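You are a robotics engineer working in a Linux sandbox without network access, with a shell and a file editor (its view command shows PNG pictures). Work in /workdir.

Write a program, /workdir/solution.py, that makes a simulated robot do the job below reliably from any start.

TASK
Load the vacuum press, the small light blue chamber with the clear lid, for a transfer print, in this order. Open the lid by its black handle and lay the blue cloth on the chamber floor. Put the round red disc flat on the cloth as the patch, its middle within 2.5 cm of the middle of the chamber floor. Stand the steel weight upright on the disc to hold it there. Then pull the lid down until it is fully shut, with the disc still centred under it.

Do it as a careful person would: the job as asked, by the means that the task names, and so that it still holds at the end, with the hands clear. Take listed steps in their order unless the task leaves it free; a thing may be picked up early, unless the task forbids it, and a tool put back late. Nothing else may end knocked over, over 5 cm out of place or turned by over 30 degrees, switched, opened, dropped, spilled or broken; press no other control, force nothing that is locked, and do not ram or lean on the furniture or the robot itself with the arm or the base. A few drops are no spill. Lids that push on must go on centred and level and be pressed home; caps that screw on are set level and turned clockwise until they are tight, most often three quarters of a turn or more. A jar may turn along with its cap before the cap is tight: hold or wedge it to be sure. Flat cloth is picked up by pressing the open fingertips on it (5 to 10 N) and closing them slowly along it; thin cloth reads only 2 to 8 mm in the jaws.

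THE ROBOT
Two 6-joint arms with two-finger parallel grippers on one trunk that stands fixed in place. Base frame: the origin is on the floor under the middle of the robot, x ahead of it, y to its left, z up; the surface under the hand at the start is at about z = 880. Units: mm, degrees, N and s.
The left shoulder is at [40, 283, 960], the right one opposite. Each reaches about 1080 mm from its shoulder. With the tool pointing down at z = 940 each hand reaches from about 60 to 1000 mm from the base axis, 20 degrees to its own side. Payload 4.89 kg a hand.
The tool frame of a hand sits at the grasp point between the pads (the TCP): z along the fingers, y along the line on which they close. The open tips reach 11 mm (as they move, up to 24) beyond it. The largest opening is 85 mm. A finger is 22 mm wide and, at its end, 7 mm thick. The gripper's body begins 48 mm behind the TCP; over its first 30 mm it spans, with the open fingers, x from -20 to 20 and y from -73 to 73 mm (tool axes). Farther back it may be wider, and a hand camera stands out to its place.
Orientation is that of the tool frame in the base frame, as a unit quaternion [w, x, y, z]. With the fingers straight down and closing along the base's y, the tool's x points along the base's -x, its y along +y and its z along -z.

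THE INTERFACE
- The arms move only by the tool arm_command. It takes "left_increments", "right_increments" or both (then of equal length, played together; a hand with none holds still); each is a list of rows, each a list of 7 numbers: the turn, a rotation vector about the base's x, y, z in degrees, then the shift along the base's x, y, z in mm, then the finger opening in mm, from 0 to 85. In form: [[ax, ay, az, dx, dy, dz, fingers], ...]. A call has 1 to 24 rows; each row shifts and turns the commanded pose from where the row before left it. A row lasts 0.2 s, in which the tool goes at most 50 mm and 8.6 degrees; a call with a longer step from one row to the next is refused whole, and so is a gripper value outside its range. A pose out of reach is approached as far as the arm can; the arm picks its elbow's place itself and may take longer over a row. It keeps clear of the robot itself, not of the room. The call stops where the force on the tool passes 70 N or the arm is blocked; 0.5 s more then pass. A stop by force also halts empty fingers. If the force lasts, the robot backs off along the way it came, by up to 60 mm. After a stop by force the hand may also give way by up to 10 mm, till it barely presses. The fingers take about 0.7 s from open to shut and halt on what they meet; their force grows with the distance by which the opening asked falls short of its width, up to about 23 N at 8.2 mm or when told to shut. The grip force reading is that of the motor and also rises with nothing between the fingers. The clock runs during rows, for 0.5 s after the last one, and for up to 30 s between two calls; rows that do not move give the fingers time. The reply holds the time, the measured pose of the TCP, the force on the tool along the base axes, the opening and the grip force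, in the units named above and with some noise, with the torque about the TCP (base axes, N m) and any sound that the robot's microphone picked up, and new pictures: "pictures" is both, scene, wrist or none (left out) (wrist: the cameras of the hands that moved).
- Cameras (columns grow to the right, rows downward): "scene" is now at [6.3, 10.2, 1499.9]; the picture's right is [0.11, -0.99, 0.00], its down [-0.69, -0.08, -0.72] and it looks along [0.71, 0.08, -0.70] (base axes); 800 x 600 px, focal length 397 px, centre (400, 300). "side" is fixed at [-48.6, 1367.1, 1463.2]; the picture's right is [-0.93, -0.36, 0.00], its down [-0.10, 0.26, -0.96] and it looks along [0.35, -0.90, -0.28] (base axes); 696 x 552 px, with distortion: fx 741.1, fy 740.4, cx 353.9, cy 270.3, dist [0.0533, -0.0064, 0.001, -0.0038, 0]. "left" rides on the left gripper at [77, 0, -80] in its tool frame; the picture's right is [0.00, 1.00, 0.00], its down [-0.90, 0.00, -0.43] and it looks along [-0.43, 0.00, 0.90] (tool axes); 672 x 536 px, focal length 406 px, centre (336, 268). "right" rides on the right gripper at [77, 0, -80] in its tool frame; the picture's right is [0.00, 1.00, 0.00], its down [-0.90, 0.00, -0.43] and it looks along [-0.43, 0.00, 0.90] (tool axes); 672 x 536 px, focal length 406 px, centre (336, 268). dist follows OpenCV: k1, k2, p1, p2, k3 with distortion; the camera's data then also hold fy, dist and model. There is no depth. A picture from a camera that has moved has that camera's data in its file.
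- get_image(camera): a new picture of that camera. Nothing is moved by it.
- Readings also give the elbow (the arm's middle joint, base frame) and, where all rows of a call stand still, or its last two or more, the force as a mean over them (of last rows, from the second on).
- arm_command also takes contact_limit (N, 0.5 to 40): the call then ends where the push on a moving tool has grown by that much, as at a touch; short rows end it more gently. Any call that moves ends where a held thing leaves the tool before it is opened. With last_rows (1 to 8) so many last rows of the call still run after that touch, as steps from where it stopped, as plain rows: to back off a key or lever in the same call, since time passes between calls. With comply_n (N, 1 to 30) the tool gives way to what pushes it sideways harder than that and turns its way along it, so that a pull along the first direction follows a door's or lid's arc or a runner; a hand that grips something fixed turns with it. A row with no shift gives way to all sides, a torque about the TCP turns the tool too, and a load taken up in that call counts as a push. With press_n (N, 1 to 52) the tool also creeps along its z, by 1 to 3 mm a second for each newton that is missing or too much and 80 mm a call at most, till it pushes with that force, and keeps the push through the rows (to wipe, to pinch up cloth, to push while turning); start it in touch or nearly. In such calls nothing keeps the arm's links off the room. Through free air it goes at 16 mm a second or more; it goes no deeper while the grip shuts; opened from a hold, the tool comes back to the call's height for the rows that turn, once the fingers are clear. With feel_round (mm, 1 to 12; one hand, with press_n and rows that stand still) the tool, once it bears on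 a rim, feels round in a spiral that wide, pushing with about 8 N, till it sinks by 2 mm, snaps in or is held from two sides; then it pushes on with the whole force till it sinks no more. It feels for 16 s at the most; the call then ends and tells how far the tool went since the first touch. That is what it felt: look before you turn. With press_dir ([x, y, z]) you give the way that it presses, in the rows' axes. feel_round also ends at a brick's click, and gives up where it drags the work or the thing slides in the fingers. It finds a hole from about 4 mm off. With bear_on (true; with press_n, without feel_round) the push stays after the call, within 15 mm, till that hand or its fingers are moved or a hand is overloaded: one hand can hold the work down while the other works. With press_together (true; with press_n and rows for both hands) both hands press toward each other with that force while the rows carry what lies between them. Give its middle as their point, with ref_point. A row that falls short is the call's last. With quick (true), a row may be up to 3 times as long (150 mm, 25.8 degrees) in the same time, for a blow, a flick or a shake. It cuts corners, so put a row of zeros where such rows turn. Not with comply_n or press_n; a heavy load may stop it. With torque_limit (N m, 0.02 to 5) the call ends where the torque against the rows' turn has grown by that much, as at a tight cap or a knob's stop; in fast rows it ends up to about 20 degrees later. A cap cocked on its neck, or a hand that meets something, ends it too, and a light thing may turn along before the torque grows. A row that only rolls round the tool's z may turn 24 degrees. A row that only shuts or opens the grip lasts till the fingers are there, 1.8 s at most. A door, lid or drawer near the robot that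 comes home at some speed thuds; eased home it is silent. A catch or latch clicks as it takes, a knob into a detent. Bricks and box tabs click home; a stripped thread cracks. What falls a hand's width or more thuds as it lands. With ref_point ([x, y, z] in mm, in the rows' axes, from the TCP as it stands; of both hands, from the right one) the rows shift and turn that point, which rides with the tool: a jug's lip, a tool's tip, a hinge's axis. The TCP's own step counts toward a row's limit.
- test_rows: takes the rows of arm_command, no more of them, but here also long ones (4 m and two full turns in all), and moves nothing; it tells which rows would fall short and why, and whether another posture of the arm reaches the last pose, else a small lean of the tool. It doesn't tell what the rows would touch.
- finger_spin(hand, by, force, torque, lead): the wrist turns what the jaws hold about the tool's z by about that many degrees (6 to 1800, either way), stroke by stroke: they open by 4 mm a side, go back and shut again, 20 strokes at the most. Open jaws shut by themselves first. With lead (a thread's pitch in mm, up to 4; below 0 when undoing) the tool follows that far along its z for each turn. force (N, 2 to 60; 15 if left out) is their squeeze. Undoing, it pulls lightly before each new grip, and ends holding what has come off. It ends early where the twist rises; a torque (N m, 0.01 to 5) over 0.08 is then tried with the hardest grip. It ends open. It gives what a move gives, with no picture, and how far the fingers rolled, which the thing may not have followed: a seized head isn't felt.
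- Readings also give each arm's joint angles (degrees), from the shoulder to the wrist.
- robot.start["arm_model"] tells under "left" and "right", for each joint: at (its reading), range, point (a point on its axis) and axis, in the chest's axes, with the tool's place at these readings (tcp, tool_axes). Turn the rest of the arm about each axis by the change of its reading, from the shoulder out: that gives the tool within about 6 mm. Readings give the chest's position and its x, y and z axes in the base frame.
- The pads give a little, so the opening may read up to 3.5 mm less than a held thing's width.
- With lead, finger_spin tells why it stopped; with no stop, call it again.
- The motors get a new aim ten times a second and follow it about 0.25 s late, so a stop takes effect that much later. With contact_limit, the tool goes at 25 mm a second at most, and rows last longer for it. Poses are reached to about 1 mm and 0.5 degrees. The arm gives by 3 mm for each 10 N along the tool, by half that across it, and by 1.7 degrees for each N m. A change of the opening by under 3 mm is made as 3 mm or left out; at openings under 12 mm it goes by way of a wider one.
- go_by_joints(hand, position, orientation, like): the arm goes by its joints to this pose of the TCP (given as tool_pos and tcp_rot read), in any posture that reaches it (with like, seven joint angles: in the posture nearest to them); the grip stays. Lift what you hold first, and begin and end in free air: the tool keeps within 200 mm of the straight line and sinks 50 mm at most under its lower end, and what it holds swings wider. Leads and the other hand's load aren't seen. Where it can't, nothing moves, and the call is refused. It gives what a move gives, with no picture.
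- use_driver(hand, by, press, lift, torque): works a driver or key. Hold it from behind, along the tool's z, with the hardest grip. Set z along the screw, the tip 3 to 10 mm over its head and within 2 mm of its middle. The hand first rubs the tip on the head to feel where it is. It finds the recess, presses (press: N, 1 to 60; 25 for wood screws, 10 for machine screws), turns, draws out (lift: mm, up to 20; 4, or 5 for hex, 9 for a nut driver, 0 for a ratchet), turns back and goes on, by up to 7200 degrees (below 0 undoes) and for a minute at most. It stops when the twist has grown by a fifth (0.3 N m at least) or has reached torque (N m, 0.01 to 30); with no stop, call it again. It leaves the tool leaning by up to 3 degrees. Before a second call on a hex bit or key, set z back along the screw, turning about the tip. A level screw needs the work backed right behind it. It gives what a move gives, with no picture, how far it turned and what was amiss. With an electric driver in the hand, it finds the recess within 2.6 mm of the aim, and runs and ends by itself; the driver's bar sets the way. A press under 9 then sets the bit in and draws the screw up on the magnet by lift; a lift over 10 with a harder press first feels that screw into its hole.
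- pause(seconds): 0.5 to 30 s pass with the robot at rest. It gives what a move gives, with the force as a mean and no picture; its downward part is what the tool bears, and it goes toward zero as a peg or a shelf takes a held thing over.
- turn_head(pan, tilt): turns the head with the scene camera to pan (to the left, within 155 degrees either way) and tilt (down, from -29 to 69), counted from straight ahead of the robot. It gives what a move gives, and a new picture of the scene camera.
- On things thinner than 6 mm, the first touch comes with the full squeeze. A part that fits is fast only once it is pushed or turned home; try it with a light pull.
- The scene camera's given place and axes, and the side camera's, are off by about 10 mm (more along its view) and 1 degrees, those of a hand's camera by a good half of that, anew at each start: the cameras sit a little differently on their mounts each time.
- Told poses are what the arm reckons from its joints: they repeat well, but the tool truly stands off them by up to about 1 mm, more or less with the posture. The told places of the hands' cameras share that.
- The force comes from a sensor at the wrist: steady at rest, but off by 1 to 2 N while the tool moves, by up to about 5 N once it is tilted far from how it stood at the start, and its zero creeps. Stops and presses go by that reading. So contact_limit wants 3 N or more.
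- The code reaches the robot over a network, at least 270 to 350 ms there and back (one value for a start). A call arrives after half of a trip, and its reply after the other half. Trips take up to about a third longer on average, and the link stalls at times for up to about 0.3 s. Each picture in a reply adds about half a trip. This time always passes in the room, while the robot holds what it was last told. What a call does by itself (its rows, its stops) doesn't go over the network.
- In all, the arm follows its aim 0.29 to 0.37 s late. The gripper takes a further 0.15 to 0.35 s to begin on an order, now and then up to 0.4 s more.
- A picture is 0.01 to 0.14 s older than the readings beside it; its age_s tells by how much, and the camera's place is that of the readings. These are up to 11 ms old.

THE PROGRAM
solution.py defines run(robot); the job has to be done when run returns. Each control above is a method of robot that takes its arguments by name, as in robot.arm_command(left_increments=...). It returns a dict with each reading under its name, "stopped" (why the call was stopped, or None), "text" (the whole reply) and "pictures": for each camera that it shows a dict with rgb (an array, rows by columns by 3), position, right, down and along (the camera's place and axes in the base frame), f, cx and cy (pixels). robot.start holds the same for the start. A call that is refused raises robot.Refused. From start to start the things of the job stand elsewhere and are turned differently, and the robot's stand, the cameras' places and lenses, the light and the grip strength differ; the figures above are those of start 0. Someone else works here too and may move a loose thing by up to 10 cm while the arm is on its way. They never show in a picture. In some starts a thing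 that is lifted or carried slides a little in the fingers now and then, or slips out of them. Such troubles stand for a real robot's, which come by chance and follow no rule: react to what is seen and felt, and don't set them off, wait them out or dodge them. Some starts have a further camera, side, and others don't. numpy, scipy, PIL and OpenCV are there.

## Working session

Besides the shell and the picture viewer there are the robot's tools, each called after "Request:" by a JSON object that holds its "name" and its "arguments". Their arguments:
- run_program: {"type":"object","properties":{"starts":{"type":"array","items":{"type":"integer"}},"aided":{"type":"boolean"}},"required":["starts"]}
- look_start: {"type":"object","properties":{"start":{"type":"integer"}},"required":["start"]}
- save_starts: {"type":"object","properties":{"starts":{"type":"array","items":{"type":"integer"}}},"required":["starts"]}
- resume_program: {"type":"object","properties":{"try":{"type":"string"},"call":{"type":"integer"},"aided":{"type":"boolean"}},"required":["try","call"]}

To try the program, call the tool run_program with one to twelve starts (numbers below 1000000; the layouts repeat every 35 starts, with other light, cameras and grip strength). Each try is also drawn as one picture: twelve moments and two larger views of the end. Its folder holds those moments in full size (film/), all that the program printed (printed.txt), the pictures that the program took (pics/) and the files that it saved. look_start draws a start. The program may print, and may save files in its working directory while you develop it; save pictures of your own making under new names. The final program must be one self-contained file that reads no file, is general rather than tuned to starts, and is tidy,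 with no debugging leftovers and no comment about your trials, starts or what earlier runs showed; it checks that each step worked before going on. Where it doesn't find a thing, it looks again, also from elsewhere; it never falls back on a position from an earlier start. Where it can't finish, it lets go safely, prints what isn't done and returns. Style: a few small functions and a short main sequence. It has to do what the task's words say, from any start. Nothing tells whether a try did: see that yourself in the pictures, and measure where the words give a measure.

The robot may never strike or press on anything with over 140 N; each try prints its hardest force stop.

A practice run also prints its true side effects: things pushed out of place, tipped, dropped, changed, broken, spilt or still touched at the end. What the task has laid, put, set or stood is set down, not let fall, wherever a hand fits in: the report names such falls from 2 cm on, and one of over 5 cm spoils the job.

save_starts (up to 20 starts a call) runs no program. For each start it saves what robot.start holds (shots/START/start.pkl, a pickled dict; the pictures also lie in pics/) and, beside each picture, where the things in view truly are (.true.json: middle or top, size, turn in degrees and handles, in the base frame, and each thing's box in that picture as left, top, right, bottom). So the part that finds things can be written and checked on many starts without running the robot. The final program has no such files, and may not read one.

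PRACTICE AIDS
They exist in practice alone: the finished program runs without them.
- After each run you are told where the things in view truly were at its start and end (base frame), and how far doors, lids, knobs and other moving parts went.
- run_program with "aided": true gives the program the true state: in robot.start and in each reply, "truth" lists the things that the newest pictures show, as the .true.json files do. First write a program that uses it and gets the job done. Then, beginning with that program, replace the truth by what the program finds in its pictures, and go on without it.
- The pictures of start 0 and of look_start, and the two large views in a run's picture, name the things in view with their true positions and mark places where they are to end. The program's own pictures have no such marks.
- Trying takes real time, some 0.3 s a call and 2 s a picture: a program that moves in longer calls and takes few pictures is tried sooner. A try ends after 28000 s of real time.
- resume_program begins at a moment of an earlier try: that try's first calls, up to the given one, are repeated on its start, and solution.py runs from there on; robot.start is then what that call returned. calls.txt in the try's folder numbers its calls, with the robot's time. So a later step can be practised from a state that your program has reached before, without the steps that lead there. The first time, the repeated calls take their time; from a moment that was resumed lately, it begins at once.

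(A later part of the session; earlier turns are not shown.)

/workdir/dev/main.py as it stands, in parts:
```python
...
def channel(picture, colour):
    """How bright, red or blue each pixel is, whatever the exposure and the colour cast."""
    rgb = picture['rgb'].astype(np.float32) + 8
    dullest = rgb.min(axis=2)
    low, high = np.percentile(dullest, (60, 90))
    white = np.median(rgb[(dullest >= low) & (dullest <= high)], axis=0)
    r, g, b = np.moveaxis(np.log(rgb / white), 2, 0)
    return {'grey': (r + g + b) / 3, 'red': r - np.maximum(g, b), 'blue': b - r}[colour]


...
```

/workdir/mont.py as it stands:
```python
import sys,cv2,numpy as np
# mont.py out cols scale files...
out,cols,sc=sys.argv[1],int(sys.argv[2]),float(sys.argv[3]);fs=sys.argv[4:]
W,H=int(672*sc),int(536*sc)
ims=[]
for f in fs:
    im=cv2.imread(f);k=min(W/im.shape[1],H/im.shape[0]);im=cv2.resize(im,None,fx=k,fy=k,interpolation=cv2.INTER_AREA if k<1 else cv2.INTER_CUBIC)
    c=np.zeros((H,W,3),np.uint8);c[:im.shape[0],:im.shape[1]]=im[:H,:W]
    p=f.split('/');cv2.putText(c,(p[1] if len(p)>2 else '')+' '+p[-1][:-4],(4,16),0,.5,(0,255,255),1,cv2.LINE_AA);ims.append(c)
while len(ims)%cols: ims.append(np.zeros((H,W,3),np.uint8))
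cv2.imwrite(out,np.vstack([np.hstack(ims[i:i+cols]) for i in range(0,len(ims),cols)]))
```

View /workdir/v/a.png

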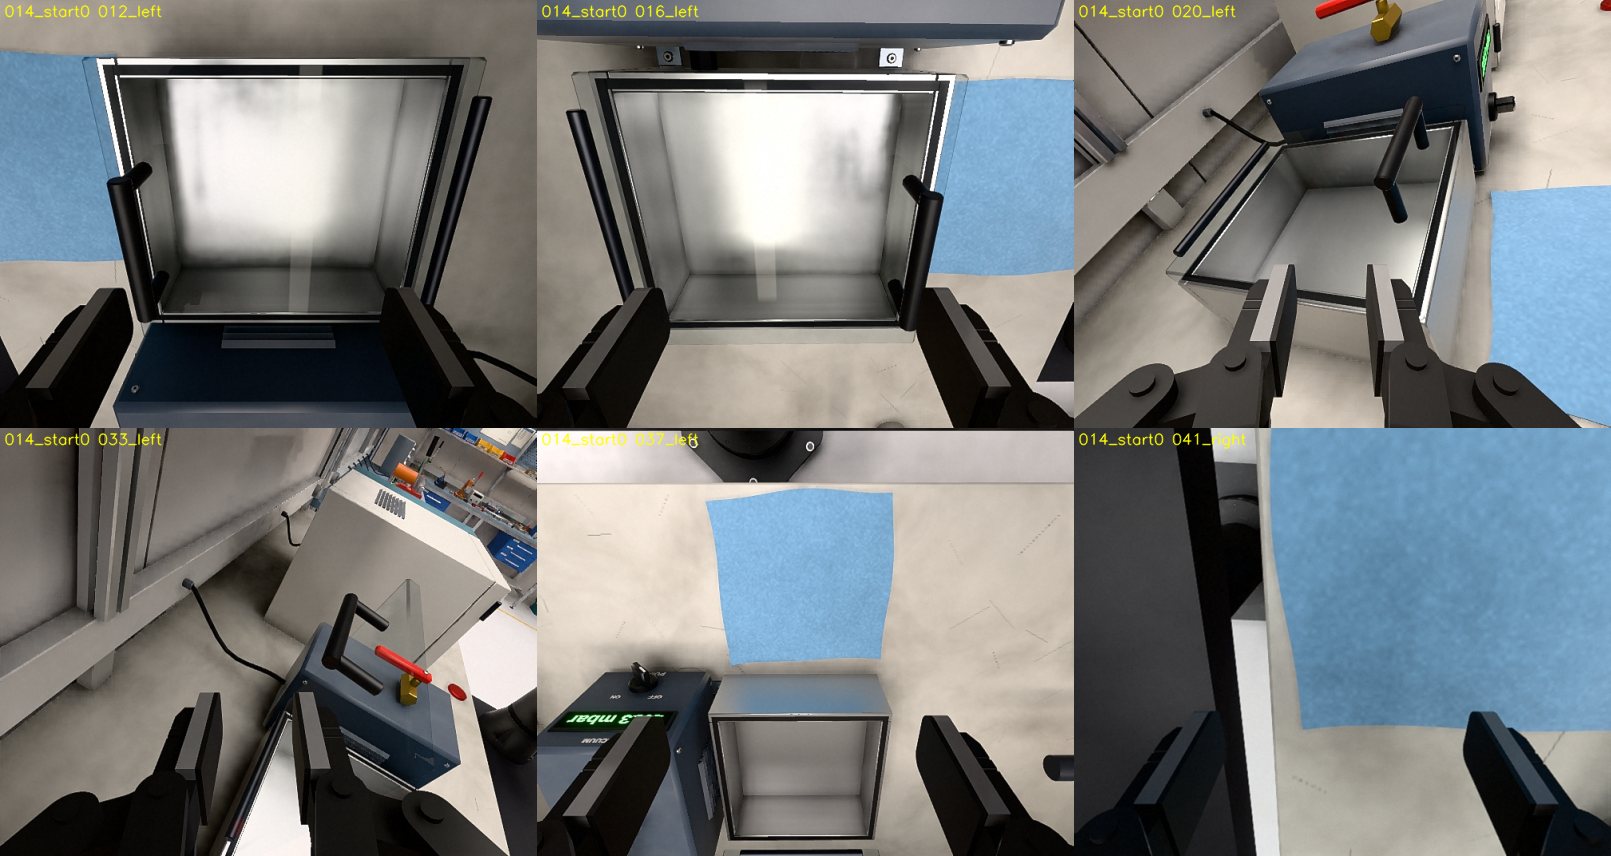

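```bash
cd /workdir && cat camu.py | head -30; python - <<'E'
import cv2,numpy as np,glob
for f in sorted(glob.glob('runs/014_start0/pics/*.png')):
    rgb=cv2.imread(f)[...,::-1].astype(np.float32)+8
    d=rgb.min(2);lo,hi=np.percentile(d,(60,90));w=np.median(rgb[(d>=lo)&(d<=hi)],0)
    dull=rgb[np.ptp(np.log(rgb),axis=2)<0.35];w2=np.percentile(dull,75,axis=0)
    print(f[-14:],w,w2,round(len(dull)/d.size,2))
# spread of casts
out=[]
for f in sorted(glob.glob('shots/*/pics/000_*.png')):
    if 'side' in f: continue
    rgb=cv2.imread(f)[...,::-1].astype(np.float32)+8
    d=rgb.min(2);lo,hi=np.percentile(d,(60,90));w=np.median(rgb[(d>=lo)&(d<=hi)],0)
    out.append(np.log(w/w[1]))
out=np.array(out);print(out.min(0),out.max(0),np.ptp(out,axis=1).max(), len(out))
E
```

```text
import json,cv2,numpy as np
np.set_printoptions(precision=1,suppress=True,linewidth=200)
def load(f):
    c=json.load(open(f[:-4]+'.json'))
    for k in('position','right','down','along'): c[k]=np.array(c[k])
    c['rgb']=cv2.imread(f)[:,:,::-1].copy();return c
def ray(c,u,v): return c['along']+c['right']*(u-c['cx'])/c['f']+c['down']*(v-c['cy'])/c['f']
def onz(c,u,v,z):
    d=ray(c,u,v);return c['position']+d*(z-c['position'][2])/d[2]
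def onx(c,u,v,x):
    d=ray(c,u,v);return c['position']+d*(x-c['position'][0])/d[0]
def ortho(c,z,x0,x1,y0,y1,k=1):
    X,Y=np.meshgrid(np.arange(x1,x0,-1/k),np.arange(y1,y0,-1/k),indexing='ij')
    P=np.stack([X,Y,0*X+z],-1)-c['position'];d=P@c['along']
    return cv2.remap(c['rgb'],(P@c['right']/d*c['f']+c['cx']).astype('f4'),(P@c['down']/d*c['f']+c['cy']).astype('f4'),cv2.INTER_LINEAR)
s/000_left.png [213. 203. 190.] [221. 209. 196.] 0.85
/000_right.png [185. 183. 173.] [188. 186. 176.] 0.91
/000_scene.png [179. 178. 174.] [184. 181. 176.] 0.93
s/000_side.png [192. 201. 196.] [202. 207. 203.] 0.9
/001_scene.png [173. 173. 170.] [178. 175. 172.] 0.94
/002_scene.png [175. 174. 171.] [179. 176. 173.] 0.94
/006_right.png [161. 163. 155.] [176. 173. 163.] 0.85
/009_scene.png [176. 178. 174.] [182. 179. 175.] 0.92
s/012_left.png [155. 162. 165.] [176. 168. 160.] 0.8
s/016_left.png [193. 187. 176.] [200. 191. 180.] 0.84
s/020_left.png [161. 178. 170.] [166. 162. 155.] 0.82
s/033_left.png [146. 141. 133.] [149. 143. 135.] 0.94
s/037_left.png [216. 205. 194.] [219. 208. 197.] 0.84
/041_right.png [124. 166. 197.] [173. 170. 161.] 0.54
[-0.11778303  0.         -0.11551289] [0.07715908 0.         0.07302517] 0.1908082 105
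```

```bash
cd /workdir && python - <<'E'
s=open('dev/main.py').read()
old=s[s.index("    rgb = picture['rgb'].astype"):s.index("    return {'grey'")]
new='''    rgb = np.log(picture['rgb'].astype(np.float32) + 8)
    white = np.percentile(rgb[np.ptp(rgb, axis=2) < 0.35], 75, axis=0)
    r, g, b = np.moveaxis(np.float32(rgb - white), 2, 0)
'''
s=s.replace(old,new)
open('dev/main.py','w').write(s)
E
cat dev/main.py dev/log.py > solution.py
```

```text
(no output)
```

Request:
{"name": "run_program", "arguments": {"starts": [0], "aided": true}}

```text
start 0: the program ran to its end; ended at 282 s after 110 calls; force stops 0; side effects: none; picture: runs/015_start0/film.png
truly, at the start (base frame, mm): vacuum chamber lid middle [566.0, 157.0, 975.0], turned to -0.0 degrees (shut 0.0, open 100.0); lens cloth middle [337.0, 162.0, 881.0], its own corners [[444.0, 65.0, 884.0], [436.0, 263.0, 881.0], [237.0, 255.0, 881.0], [246.0, 59.0, 882.0]], 100% lying open; vacuum chamber floor top [568.0, 157.0, 900.0], turned -90.0 degrees; metal disc middle [280.0, -370.0, 884.0], turned -128.0 degrees; test weight middle [418.0, 548.0, 908.0], turned -151.0 degrees; vent valve middle [568.0, -30.0, 1072.0], turned to 0.0 degrees (shut 0.0, open 90.0); curing oven door middle [461.0, -370.0, 1032.0], turned to 0.0 degrees (shut 0.0, open 115.0); vacuum pump switch middle [437.0, -30.0, 925.0], turned to 0.0 degrees (shut 0.0, open 90.0); parts bin middle [788.0, 310.0, 1500.0], turned -90.0 degrees; parts bin middle [788.0, 110.0, 1500.0], turned -90.0 degrees
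truly, at the end (base frame, mm): vacuum chamber lid middle [566.0, 157.0, 975.0], turned to -0.0 degrees (shut 0.0, open 100.0); lens cloth middle [595.0, 154.0, 905.0], its own corners [[492.0, 72.0, 901.0], [512.0, 247.0, 919.0], [646.0, 243.0, 908.0], [617.0, 68.0, 930.0]], 72% lying open; vacuum chamber floor top [568.0, 157.0, 900.0], turned -90.0 degrees; metal disc middle [565.0, 159.0, 904.0], turned -131.0 degrees; test weight middle [566.0, 159.0, 936.0], turned -151.0 degrees; curing oven door middle [461.0, -370.0, 1032.0], turned to 0.0 degrees (shut 0.0, open 115.0); vent valve middle [568.0, -30.0, 1072.0], turned to 0.0 degrees (shut 0.0, open 90.0); oven temperature dial middle [437.0, -570.0, 1050.0], turned to 0.0 degrees (shut 0.0, open 120.0); torque arm middle [518.0, 599.0, 986.0], turned to -0.0 degrees (shut 0.0, open 25.0); vacuum pump switch middle [437.0, -30.0, 925.0], turned to 0.0 degrees (shut 0.0, open 90.0)
truly, parts that move: vacuum chamber lid turns from 0 (shut) to 100 (open) degrees: -0 at the start, -0 to 84.2 on the way, -0 at the end; vent valve turns from 0 (shut) to 90 (open) degrees: 0 at the start, 0 to 0 on the way, 0 at the end; curing oven door turns from 0 (shut) to 115 (open) degrees: 0 at the start, 0 to 0 on the way, 0 at the end; vacuum pump switch turns from 0 (shut) to 90 (open) degrees: 0 at the start, 0 to 0 on the way, 0 at the end; torque arm turns from 0 (shut) to 25 (open) degrees: -0 at the start, -0 to -0 on the way, -0 at the end; oven temperature dial turns from 0 (shut) to 120 (open) degrees: 0 at the start, 0 to 0 on the way, 0 at the end; torque checker zero button slides from 0 (shut) to 4 (open) mm: -0 at the start, -0 to -0 on the way, -0 at the end; torque checker power switch turns from 0 (shut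) to 90 (open) degrees: -0 at the start, -0 to -0 on the way, -0 at the end
 left lid 84.2 C[26.  -4.3  5. ] [[-77, -86, 1], [-57, 89, 19], [77, 85, 8], [48, -90, 30]] top36.0 o0.72 F[-1.  -1.3  0. ] D[-4.   0.7  4. ] t0 W[-3.   0.7 36. ] t0
     see_round weight [-4.  1.  2.] {'score': 0.52}
     {'raised': np.float64(-0.04999999999994742)}
== shut_lid
  #91 t241 l n24 [-139.6  160.8  300.2] F[ 1.7 -0.1 -0.8] w26.4/0.0 J[-27  -8  92  46  59  24]   
  #92 t245 l n17 [148.7 146.7 311. ] F[ 2.  -0.9 -1. ] w26.4/0.1 J[-23  16  81  69  18  84]   
  #93 img left lid 84.2 C[26.  -4.3  5. ] [[-77, -86, 1], [-57, 89, 19], [77, 85, 8], [48, -90, 30]] top36.0 o0.72 F[-1.  -1.3  0. ] D[-4.   0.7  4. ] t0 W[-3.   0.7 36. ] t0
     see_lid  84.25 {'score': 0.69}
  #94 t248 l n8 [149.3  -2.1 311.2] F[ 2.7 -0.8 -1.1] w26.4/0.0 J[-9 27 64 52 20 73]   
  #95 t250 l n5 [129.4  -2.4 286. ] F[ 2.5 -0.8 -1.4] w26.4/0.1 J[-8 32 56 39 28 77]   
  #96 t252 l n1 [129.3  -2.5 285.6] F[ 2.1 -0.3 -1.3] w11.5/22.6 J[-8 32 56 39 28 77]   
  #97 t258 l n24 [-73.8  -2.7 165. ] F[ 1.5  0.8 -0.5] w12.0/23.1 J[-14  -7 130 114  21  54]   
  #98 t260 l n3 [-84.1  -2.6 134.9] F[-0.8 -0.5  0. ] w12.0/22.9 J[-14  -6 137 126  19  50]   
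  #99 t261 l n3 [-86.1  -2.6 127.6] F[-2.4  3.1  0.8] w12.0/22.7 J[-15  -5 138 129  19  50]   
  #100 t263 l n2 [-86.4  -2.7 124.3] F[-4.5  2.5  0.1] w12.0/22.7 J[-15  -4 139 130  19  49]   
  #101 t264 l n2 [-87.4  -2.6 121. ] F[-6.2  4.1  0.9] w12.0/22.1 J[-15  -4 140 132  19  49]   
  #102 t265 l n1 [-87.7  -2.7 120.4] F[-5.1  4.7  5.3] w12.0/23.0 J[-15  -4 140 134  18  49]   
  #103 t266 l n2 [-87.5  -2.7 120.1] F[-6.7  4.9 18.9] w12.0/22.5 J[-15  -3 140 134  18  48]   
     held_lid_angle  -0.19418363932248708 
     held_lid_angle  -0.19418363932248708 
  #104 t268 l n1 [-87.5  -2.8 120.3] F[-5.7  4.7 15.9] w12.0/22.5 J[-15  -4 140 133  19  50]   
  #105 t270 l n1 [-87.5  -2.7 120.3] F[ 2.3 -0.7 -0.7] w25.7/0.0 J[-15  -4 140 133  19  50]   
  #106 t272 l n5 [-103.6   -3.2  142. ] F[ 2.3 -0.8 -1.4] w25.7/0.0 J[-16  -8 135 104  18  46]   
  #107 t274 l n7 [-105.7  146.8  147.3] F[ 2.  -1.3 -0.5] w25.7/0.1 J[-43 -19 136  73  22  22]   
  #108 img left lid -0.0 C[26.  -4.3  5. ] [[-77, -86, 1], [-57, 89, 19], [77, 85, 8], [48, -90, 30]] top36.0 o0.72 F[-1.  -1.3  0. ] D[-4.   0.7  4. ] t0 W[-3.   0.7 36. ] t0
     see_lid  -1.0 {'score': 0.45}
  #109 t280 l n24 [-212.   195.9  359.5] F[-0.2 -0.4 -0.1] w85.2/0.0 J[-14 -26  92  66  90 -14]   
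  #110 t282 l n4 [-230.3  219.9  399.7] F[-0.3 -0.2  0.1] w85.2/0.0 J[-20 -26  85  59  90 -20]
```

View /workdir/runs/015_start0/film.png

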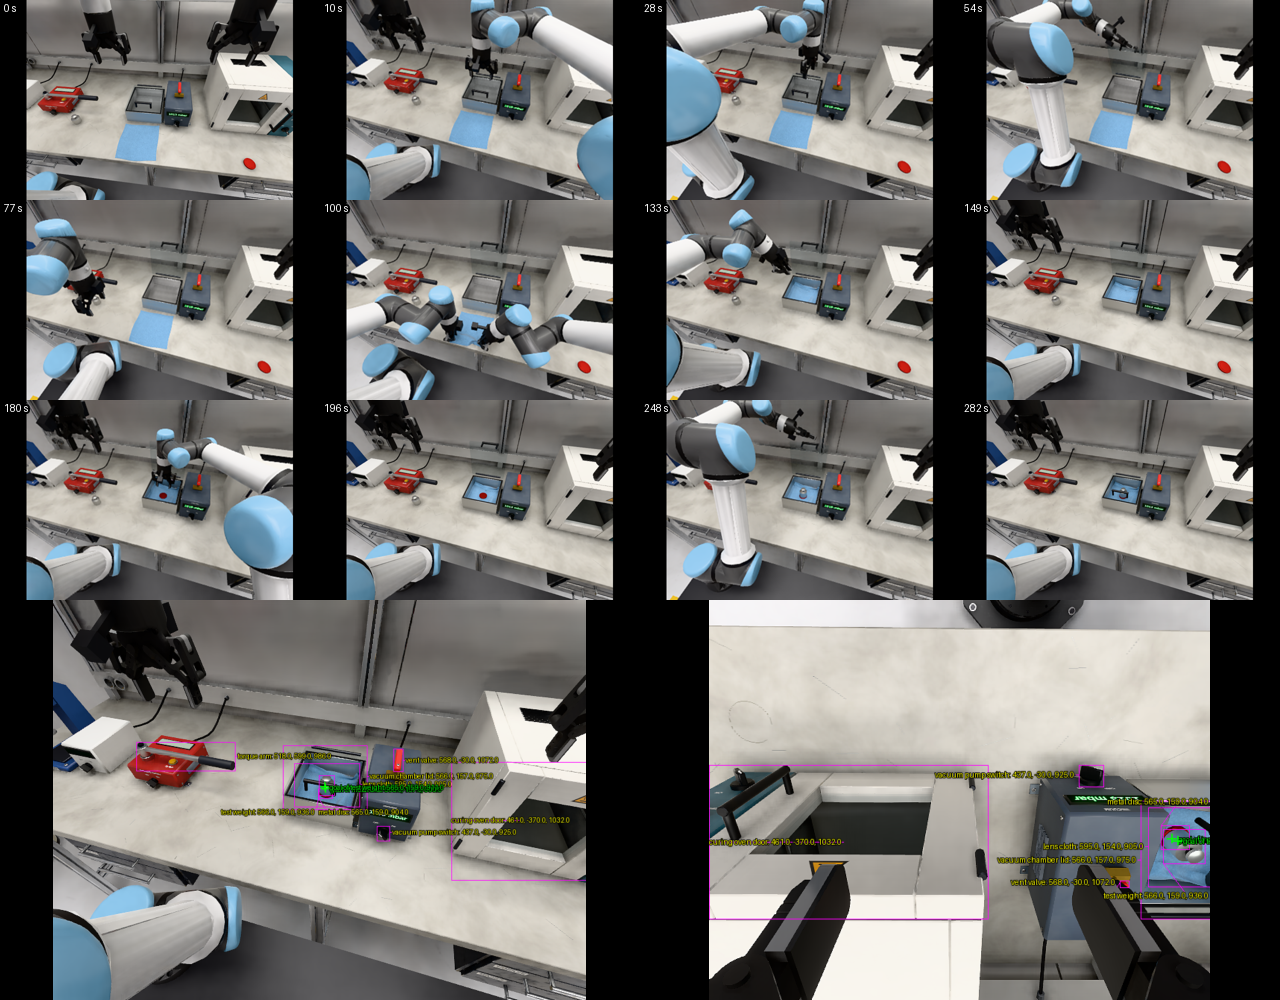

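```bash
cd /workdir && sed -n '/== lay_cloth/,/== shut_lid/p' runs/015_start0/printed.txt | sed -E 's/ C\[.*o[0-9.]+ F/ F/' | cut -c1-230
```

```text
== lay_cloth
  #26 t69 l n24 [-139.6  160.   299.8] F[ 0.1  0.3 -0.5] w85.2/0.0 J[-13 -12  90  64  79   7]   
  #27 t73 l n12 [-260.3   -0.6  280.5] F[-0.2  0.2  0. ] w85.2/0.0 J[ 25 -21 101  80  90  25]   
  #28 img left lid 84.2 F[-1.  -1.3  0. ] D[-289.  -528.3  -16. ] t0 W[-151.   389.7    8. ] t0
     near_corner  [-331.   94.] 
     near_corner  [-321. -100.] 
  #29 t77 l n13 [-310.6  203.4  204.3] F[-0.2 -0.1  0.1] w85.2/0.0 J[ -24  -49  123   74   90 -112]   
  #30 t82 r n19 [-304.1  -55.3   45.6] F[ 0.1  0.4 -0.2] w85.2/0.0 J[ 55  14 105 119  90 142]   
  #31 img right lid 84.2 F[-1.  -1.3  0. ] D[-289.  -528.3  -16. ] t0 W[-151.   389.7    8. ] t0
     near_corner  [-320. -102.] 
  #32 t84 r n1 [-303.9  -55.3   15. ] F[-0.4  0.9  0.3] w22.1/0.1 J[ 55  16 107 122  90 142]   
  #33 t86 r n6 [-303.8  -55.2    5.6] F[-0.1  0.5  1.3] w22.1/0.0 J[ 55  17 107 124  90 142] {'contact_limit': 4} stopped in row 5 (right hand): the force on the tool changed by as much as was asked; the commanded pose now lies on
  #34 t95 r n10 [-303.9  -54.3    5.5] F[-1.  -1.1  6.9] w2.9/4.5 J[ 55  16 108 124  90 142] {'press_n': 7}  
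  #35 t97 r n4 [-303.5  -65.3   11.2] F[-0.4 -1.7 -2.1] w2.4/2.9 J[ 46  10 127 155  71 136]   
  #36 t99 l n4 [-311.6   93.6   94.5] F[0.  0.2 0.1] w22.1/0.0 J[ 10 -39 137  98  90 -78]   
  #37 t100 l n3 [-310.5   72.4   15.2] F[-0.4 -0.3  0.5] w22.1/0.0 J[ 14 -30 146 116  90 -73]   
  #38 t102 l n6 [-310.6   72.4    5.8] F[-0.6 -0.1  1.7] w22.1/0.3 J[ 14 -29 147 118  90 -73] {'contact_limit': 4} stopped in row 5 (left hand): the force on the tool changed by as much as was asked; the commanded pose now lies on
  #39 t111 l n10 [-310.8   72.2    5.6] F[-1.8  0.3  6.7] w2.9/3.8 J[ 14 -29 147 118  90 -73] {'press_n': 7}  
  #40 t114 l n11 [-189.6   77.1  193. ] F[ 0.6  0.1 -0.2] w2.4/2.8 J[ -12  -33  126   96   62 -104]   
  #40 t114 r n11 [-190.1  -58.   195.1] F[-0.1  0.5  0.3] w2.4/2.6 J[ 49  12  86 105  97 138]   
  #41 t118 l n13 [-29.6  76.3 124.4] F[ 0.7 -0.5  0.4] w2.4/3.1 J[ -9  -8 126 136  60 -99]   
  #41 t118 r n13 [-29.  -57.9 125. ] F[-0.8  0.2 -0.2] w2.4/3.1 J[ 41  24  86 126 104 129]   
  #42 t120 l n10 [54.4 77.1 83.3] F[ 0.8 -0.7  0.1] w2.4/3.2 J[ -7   7 121 152  60 -98]   
  #42 t120 r n10 [ 55.2 -57.8  83.6] F[-1.2  0.   0.3] w2.4/3.2 J[ 38  32  82 136 106 125]   
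  #43 t122 l n4 [55.8 76.3 84. ] F[ 0.4 -0.4  0. ] w18.5/0.1 J[ -7   8 121 152  60 -97]   
  #43 t122 r n4 [ 55.  -57.8  83.4] F[-0.8 -0.2  0.5] w18.5/0.1 J[ 38  32  82 136 106 125]   
  #44 t125 l n10 [-49.9  76.7 220.7] F[ 0.7 -0.3  0.1] w18.5/0.1 J[  -9  -15  116  116   60 -100]   
  #44 t125 r n10 [-50.4 -59.  220.4] F[-0.3  0.  -0.3] w18.5/0.0 J[ 42  19  77 112 103 130]   
  #45 t128 r n8 [-259.9 -249.4  329.9] F[0.3 0.8 0. ] w18.5/0.1 J[ 34 -12  88  76  90 124]   
  #46 t133 r n17 [-229.5 -400.4  400.1] F[-0.5  0.8 -0.2] w85.2/0.2 J[  9 -20  82  62  90   9]   
  #47 t140 l n24 [-186.7    0.2  180. ] F[-0.3 -0.1 -0.1] w85.2/0.1 J[ 20 -13 110  97  90  20]   
  #48 t142 l n5 [-39.8   0.6 179.7] F[-0.3 -0.2 -0.2] w85.2/0.2 J[15  4 95 99 90 14]   
  #49 img left lid 84.2 F[-1.  -1.3  0. ] D[-289.  -528.3  -16. ] t0 W[-151.   389.7    8. ] t0
     {'middle': np.float64(1.0)}
== lay_disc
  #50 t147 l n17 [-230.5  218.8  399.8] F[-0.5 -0.3  0.4] w85.2/0.1 J[-20 -26  86  59  90 -19]   
  #52 img scene lid 84.2 F[-1.  -1.3  0. ] D[-289.  -528.3  -16. ] t0 W[-151.   389.7    8. ] t0
     see_round disc [-290. -530.  -20.] {'score': 0.83}
  #53 t152 r n11 [-290.3 -529.3  160.2] F[0.  0.5 0.2] w85.2/0.0 J[-24 -47 129  82  90 -24]   
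  #54 img right lid 84.2 F[-1.  -1.3  0. ] D[-289.  -528.3  -16. ] t0 W[-151.   389.7    8. ] t0
     see_round disc [-287. -527.  -20.] {'score': 0.91}
     reach (72, 0) [-287.  -527.    -0.8] [-100.    0.   -0.] 101
     reach (50, 0) [-287.  -527.     2.2] [-100.    0.   -0.] 101
  #55 t155 r n5 [-287.1 -527.7  132.2] F[-0.3  0.   0.6] w85.2/0.0 J[-23 -46 133  87  90 -23]   
  #56 t156 r n3 [-287.  -526.9   22.2] F[ 0.3  0.5 -0.5] w85.2/0.0 J[-23 -44 149 105  90 -23]   
  #57 img right lid 84.2 F[-1.  -1.3  0. ] D[-289.  -528.3  -16. ] t0 W[-151.   389.7    8. ] t0
     see_round disc [-286. -526.  -20.] {'score': 0.86}
  #58 t159 r n1 [-285.8 -526.8   18.2] F[0.8 0.6 0.1] w72.5/0.1 J[-23 -44 150 106  90 -23]   
  #59 t161 r n4 [-286.4 -525.1    2.2] F[0.2 0.7 0.1] w72.5/0.0 J[-22 -42 152 110  90 -22] {'contact_limit': 6}  
  #60 t163 r n1 [-286.4 -525.1    2.4] F[0.3 0.8 0. ] w49.9/22.8 J[-22 -42 152 110  90 -22]   
  #61 t164 r n2 [-286.2 -525.8   31.9] F[ 0.6  0.2 -0.3] w49.9/22.5 J[-23 -44 148 104  90 -23]   
  #62 t170 r n24 [-56.2  -1.3 109.2] F[-0.3  0.8 -0.3] w49.9/23.3 J[41 33 66 99 90 42]   
  #63 t172 r n4 [ 1.  -1.5 53.9] F[-0.6  1.  -0.4] w49.9/22.6 J[ 38  40  62 103  90  39]   
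  #64 t173 r n1 [-0.2  0.4 46.2] F[-0.1  0.5 -0.2] w49.9/23.2 J[ 39  41  63 104  90  39]   
  #65 t176 r n14 [-0.2  0.5 23.7] F[-1.   0.5  1.4] w49.9/23.4 J[ 39  42  65 106  90  38] {'contact_limit': 3} stopped in row 12 (right hand): the force on the tool changed by as much as was asked; the commanded pose now lies on t
  #66 t178 r n1 [-0.3  0.5 23.3] F[-0.2  0.7 -0.1] w64.8/0.0 J[ 39  42  65 106  90  38]   
  #67 t180 r n4 [ 0.   0.5 93.9] F[ 0.1  0.3 -0.6] w64.8/0.1 J[39 40 58 97 90 38]   
     set_down  -0.5222222222221724 
  #68 t185 r n23 [-229.9 -400.9  399.3] F[-0.3  0.6 -0.2] w85.2/0.0 J[  8 -20  82  62  90   8]   
  #69 t190 l n17 [-39.3   0.  179.4] F[-0.6 -0.2 -0.2] w85.2/0.1 J[15  4 95 99 90 15]   
  #70 img left lid 84.2 F[-1.  -1.3  0. ] D[-3.   0.7  5. ] t0 W[-151.   389.7    8. ] t0
     see_round disc [-2.  1.  2.] {'score': 0.94}
     {'raised': np.float64(-0.5222222222221724)}
== stand_weight
  #71 t194 l n17 [-230.6  220.2  400.7] F[-0.5  0.2 -0.2] w85.2/0.0 J[-20 -26  85  59  90 -20]   
  #73 img scene lid 84.2 F[-1.  -1.3  0. ] D[-3.   0.7  5. ] t0 W[-151.   389.7    8. ] t0
     see_round weight [-150.  390.  -20.] {'score': 0.66}
  #74 t200 l n13 [-200.   389.4  159.8] F[-0.3 -0.3  0. ] w85.2/0.1 J[-46 -26 122  96  90 -46]   
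  #75 img left lid 84.2 F[-1.  -1.3  0. ] D[-3.   0.7  5. ] t0 W[-151.   389.7    8. ] t0
     see_round weight [-151.  390.  -20.] {'score': 0.55}
     reach (67, 0) [-151.  390.    5.] [-100.    0.   -0.] 25
     reach (45, 0) [-151.   390.     7.8] [-100.    0.   -0.] 25
  #76 t203 l n8 [-151.3  389.7  137.9] F[-0.5 -0.4 -0.1] w85.2/0.1 J[-40 -17 120 103  90 -41]   
  #77 t205 l n2 [-150.8  390.    74.4] F[-0.3 -0.2  0.3] w85.2/0.2 J[-40 -14 128 113  90 -40]   
  #78 img left lid 84.2 F[-1.  -1.3  0. ] D[-3.   0.7  5. ] t0 W[-151.   389.7    8. ] t0
     see_round weight [-150.  391.  -20.] {'score': 0.48}
  #79 t207 l n1 [-150.   391.4   70.6] F[-0.4 -0.3  0.3] w67.2/0.1 J[-40 -14 128 114  90 -40]   
  #80 t210 l n13 [-150.3  391.1    8.3] F[-0.3 -0.1  0.3] w67.2/0.0 J[-40  -8 134 126  90 -40] {'contact_limit': 6}  
  #81 t213 l n1 [-150.3  390.9    8.2] F[-0.4 -0.9  0.4] w44.9/23.3 J[-40  -8 134 126  90 -40]   
  #82 t214 l n2 [-150.   390.9   37.8] F[-0.4 -0.3 -5.1] w44.9/22.7 J[-40 -11 131 120  90 -40]   
  #83 t220 l n24 [ -1.9   1.6 115.8] F[-0.8  0.  -5. ] w44.9/22.9 J[ 14  11  97 108  90  13]   
  #84 t222 l n2 [-2.2  1.2 68.7] F[ 0.3 -0.1 -4.7] w44.9/22.6 J[ 14  13 101 114  90  14]   
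  #85 t223 l n1 [-1.9  1.7 59.8] F[ 0.1 -0.5 -4.3] w44.9/22.4 J[ 14  14 102 116  90  13]   
  #86 t226 l n14 [-1.7  0.6 37.7] F[-0.4  0.3 -1.1] w44.9/22.2 J[ 14  15 104 119  90  14] {'contact_limit': 3} stopped in row 12 (left hand): the force on the tool changed by as much as was asked; the commanded pose now lies on th
  #87 t228 l n1 [-1.5  0.6 37.2] F[-0.1  0.2  0.3] w59.5/0.1 J[ 14  15 104 119  90  14]   
  #88 t229 l n4 [ -2.3   0.4 107.4] F[-0.3 -0.2  0.2] w59.5/0.2 J[ 14  11  98 109  90  14]   
     set_down  -0.04999999999994742 
  #89 t234 l n17 [-39.7  -0.4 180.1] F[-0.2 -0.3  0. ] w85.2/0.2 J[15  4 94 99 90 15]   
  #90 img left lid 84.2 F[-1.  -1.3  0. ] D[-4.   0.7  4. ] t0 W[-3.   0.7 36. ] t0
     see_round weight [-4.  1.  2.] {'score': 0.52}
     {'raised': np.float64(-0.04999999999994742)}
== shut_lid
```

```bash
cd /workdir && python mont.py v/a.png 3 0.8 $(ls runs/015_start0/pics/*_{left,right}.png | sort | tail -9)
```

```text
(no output)
```

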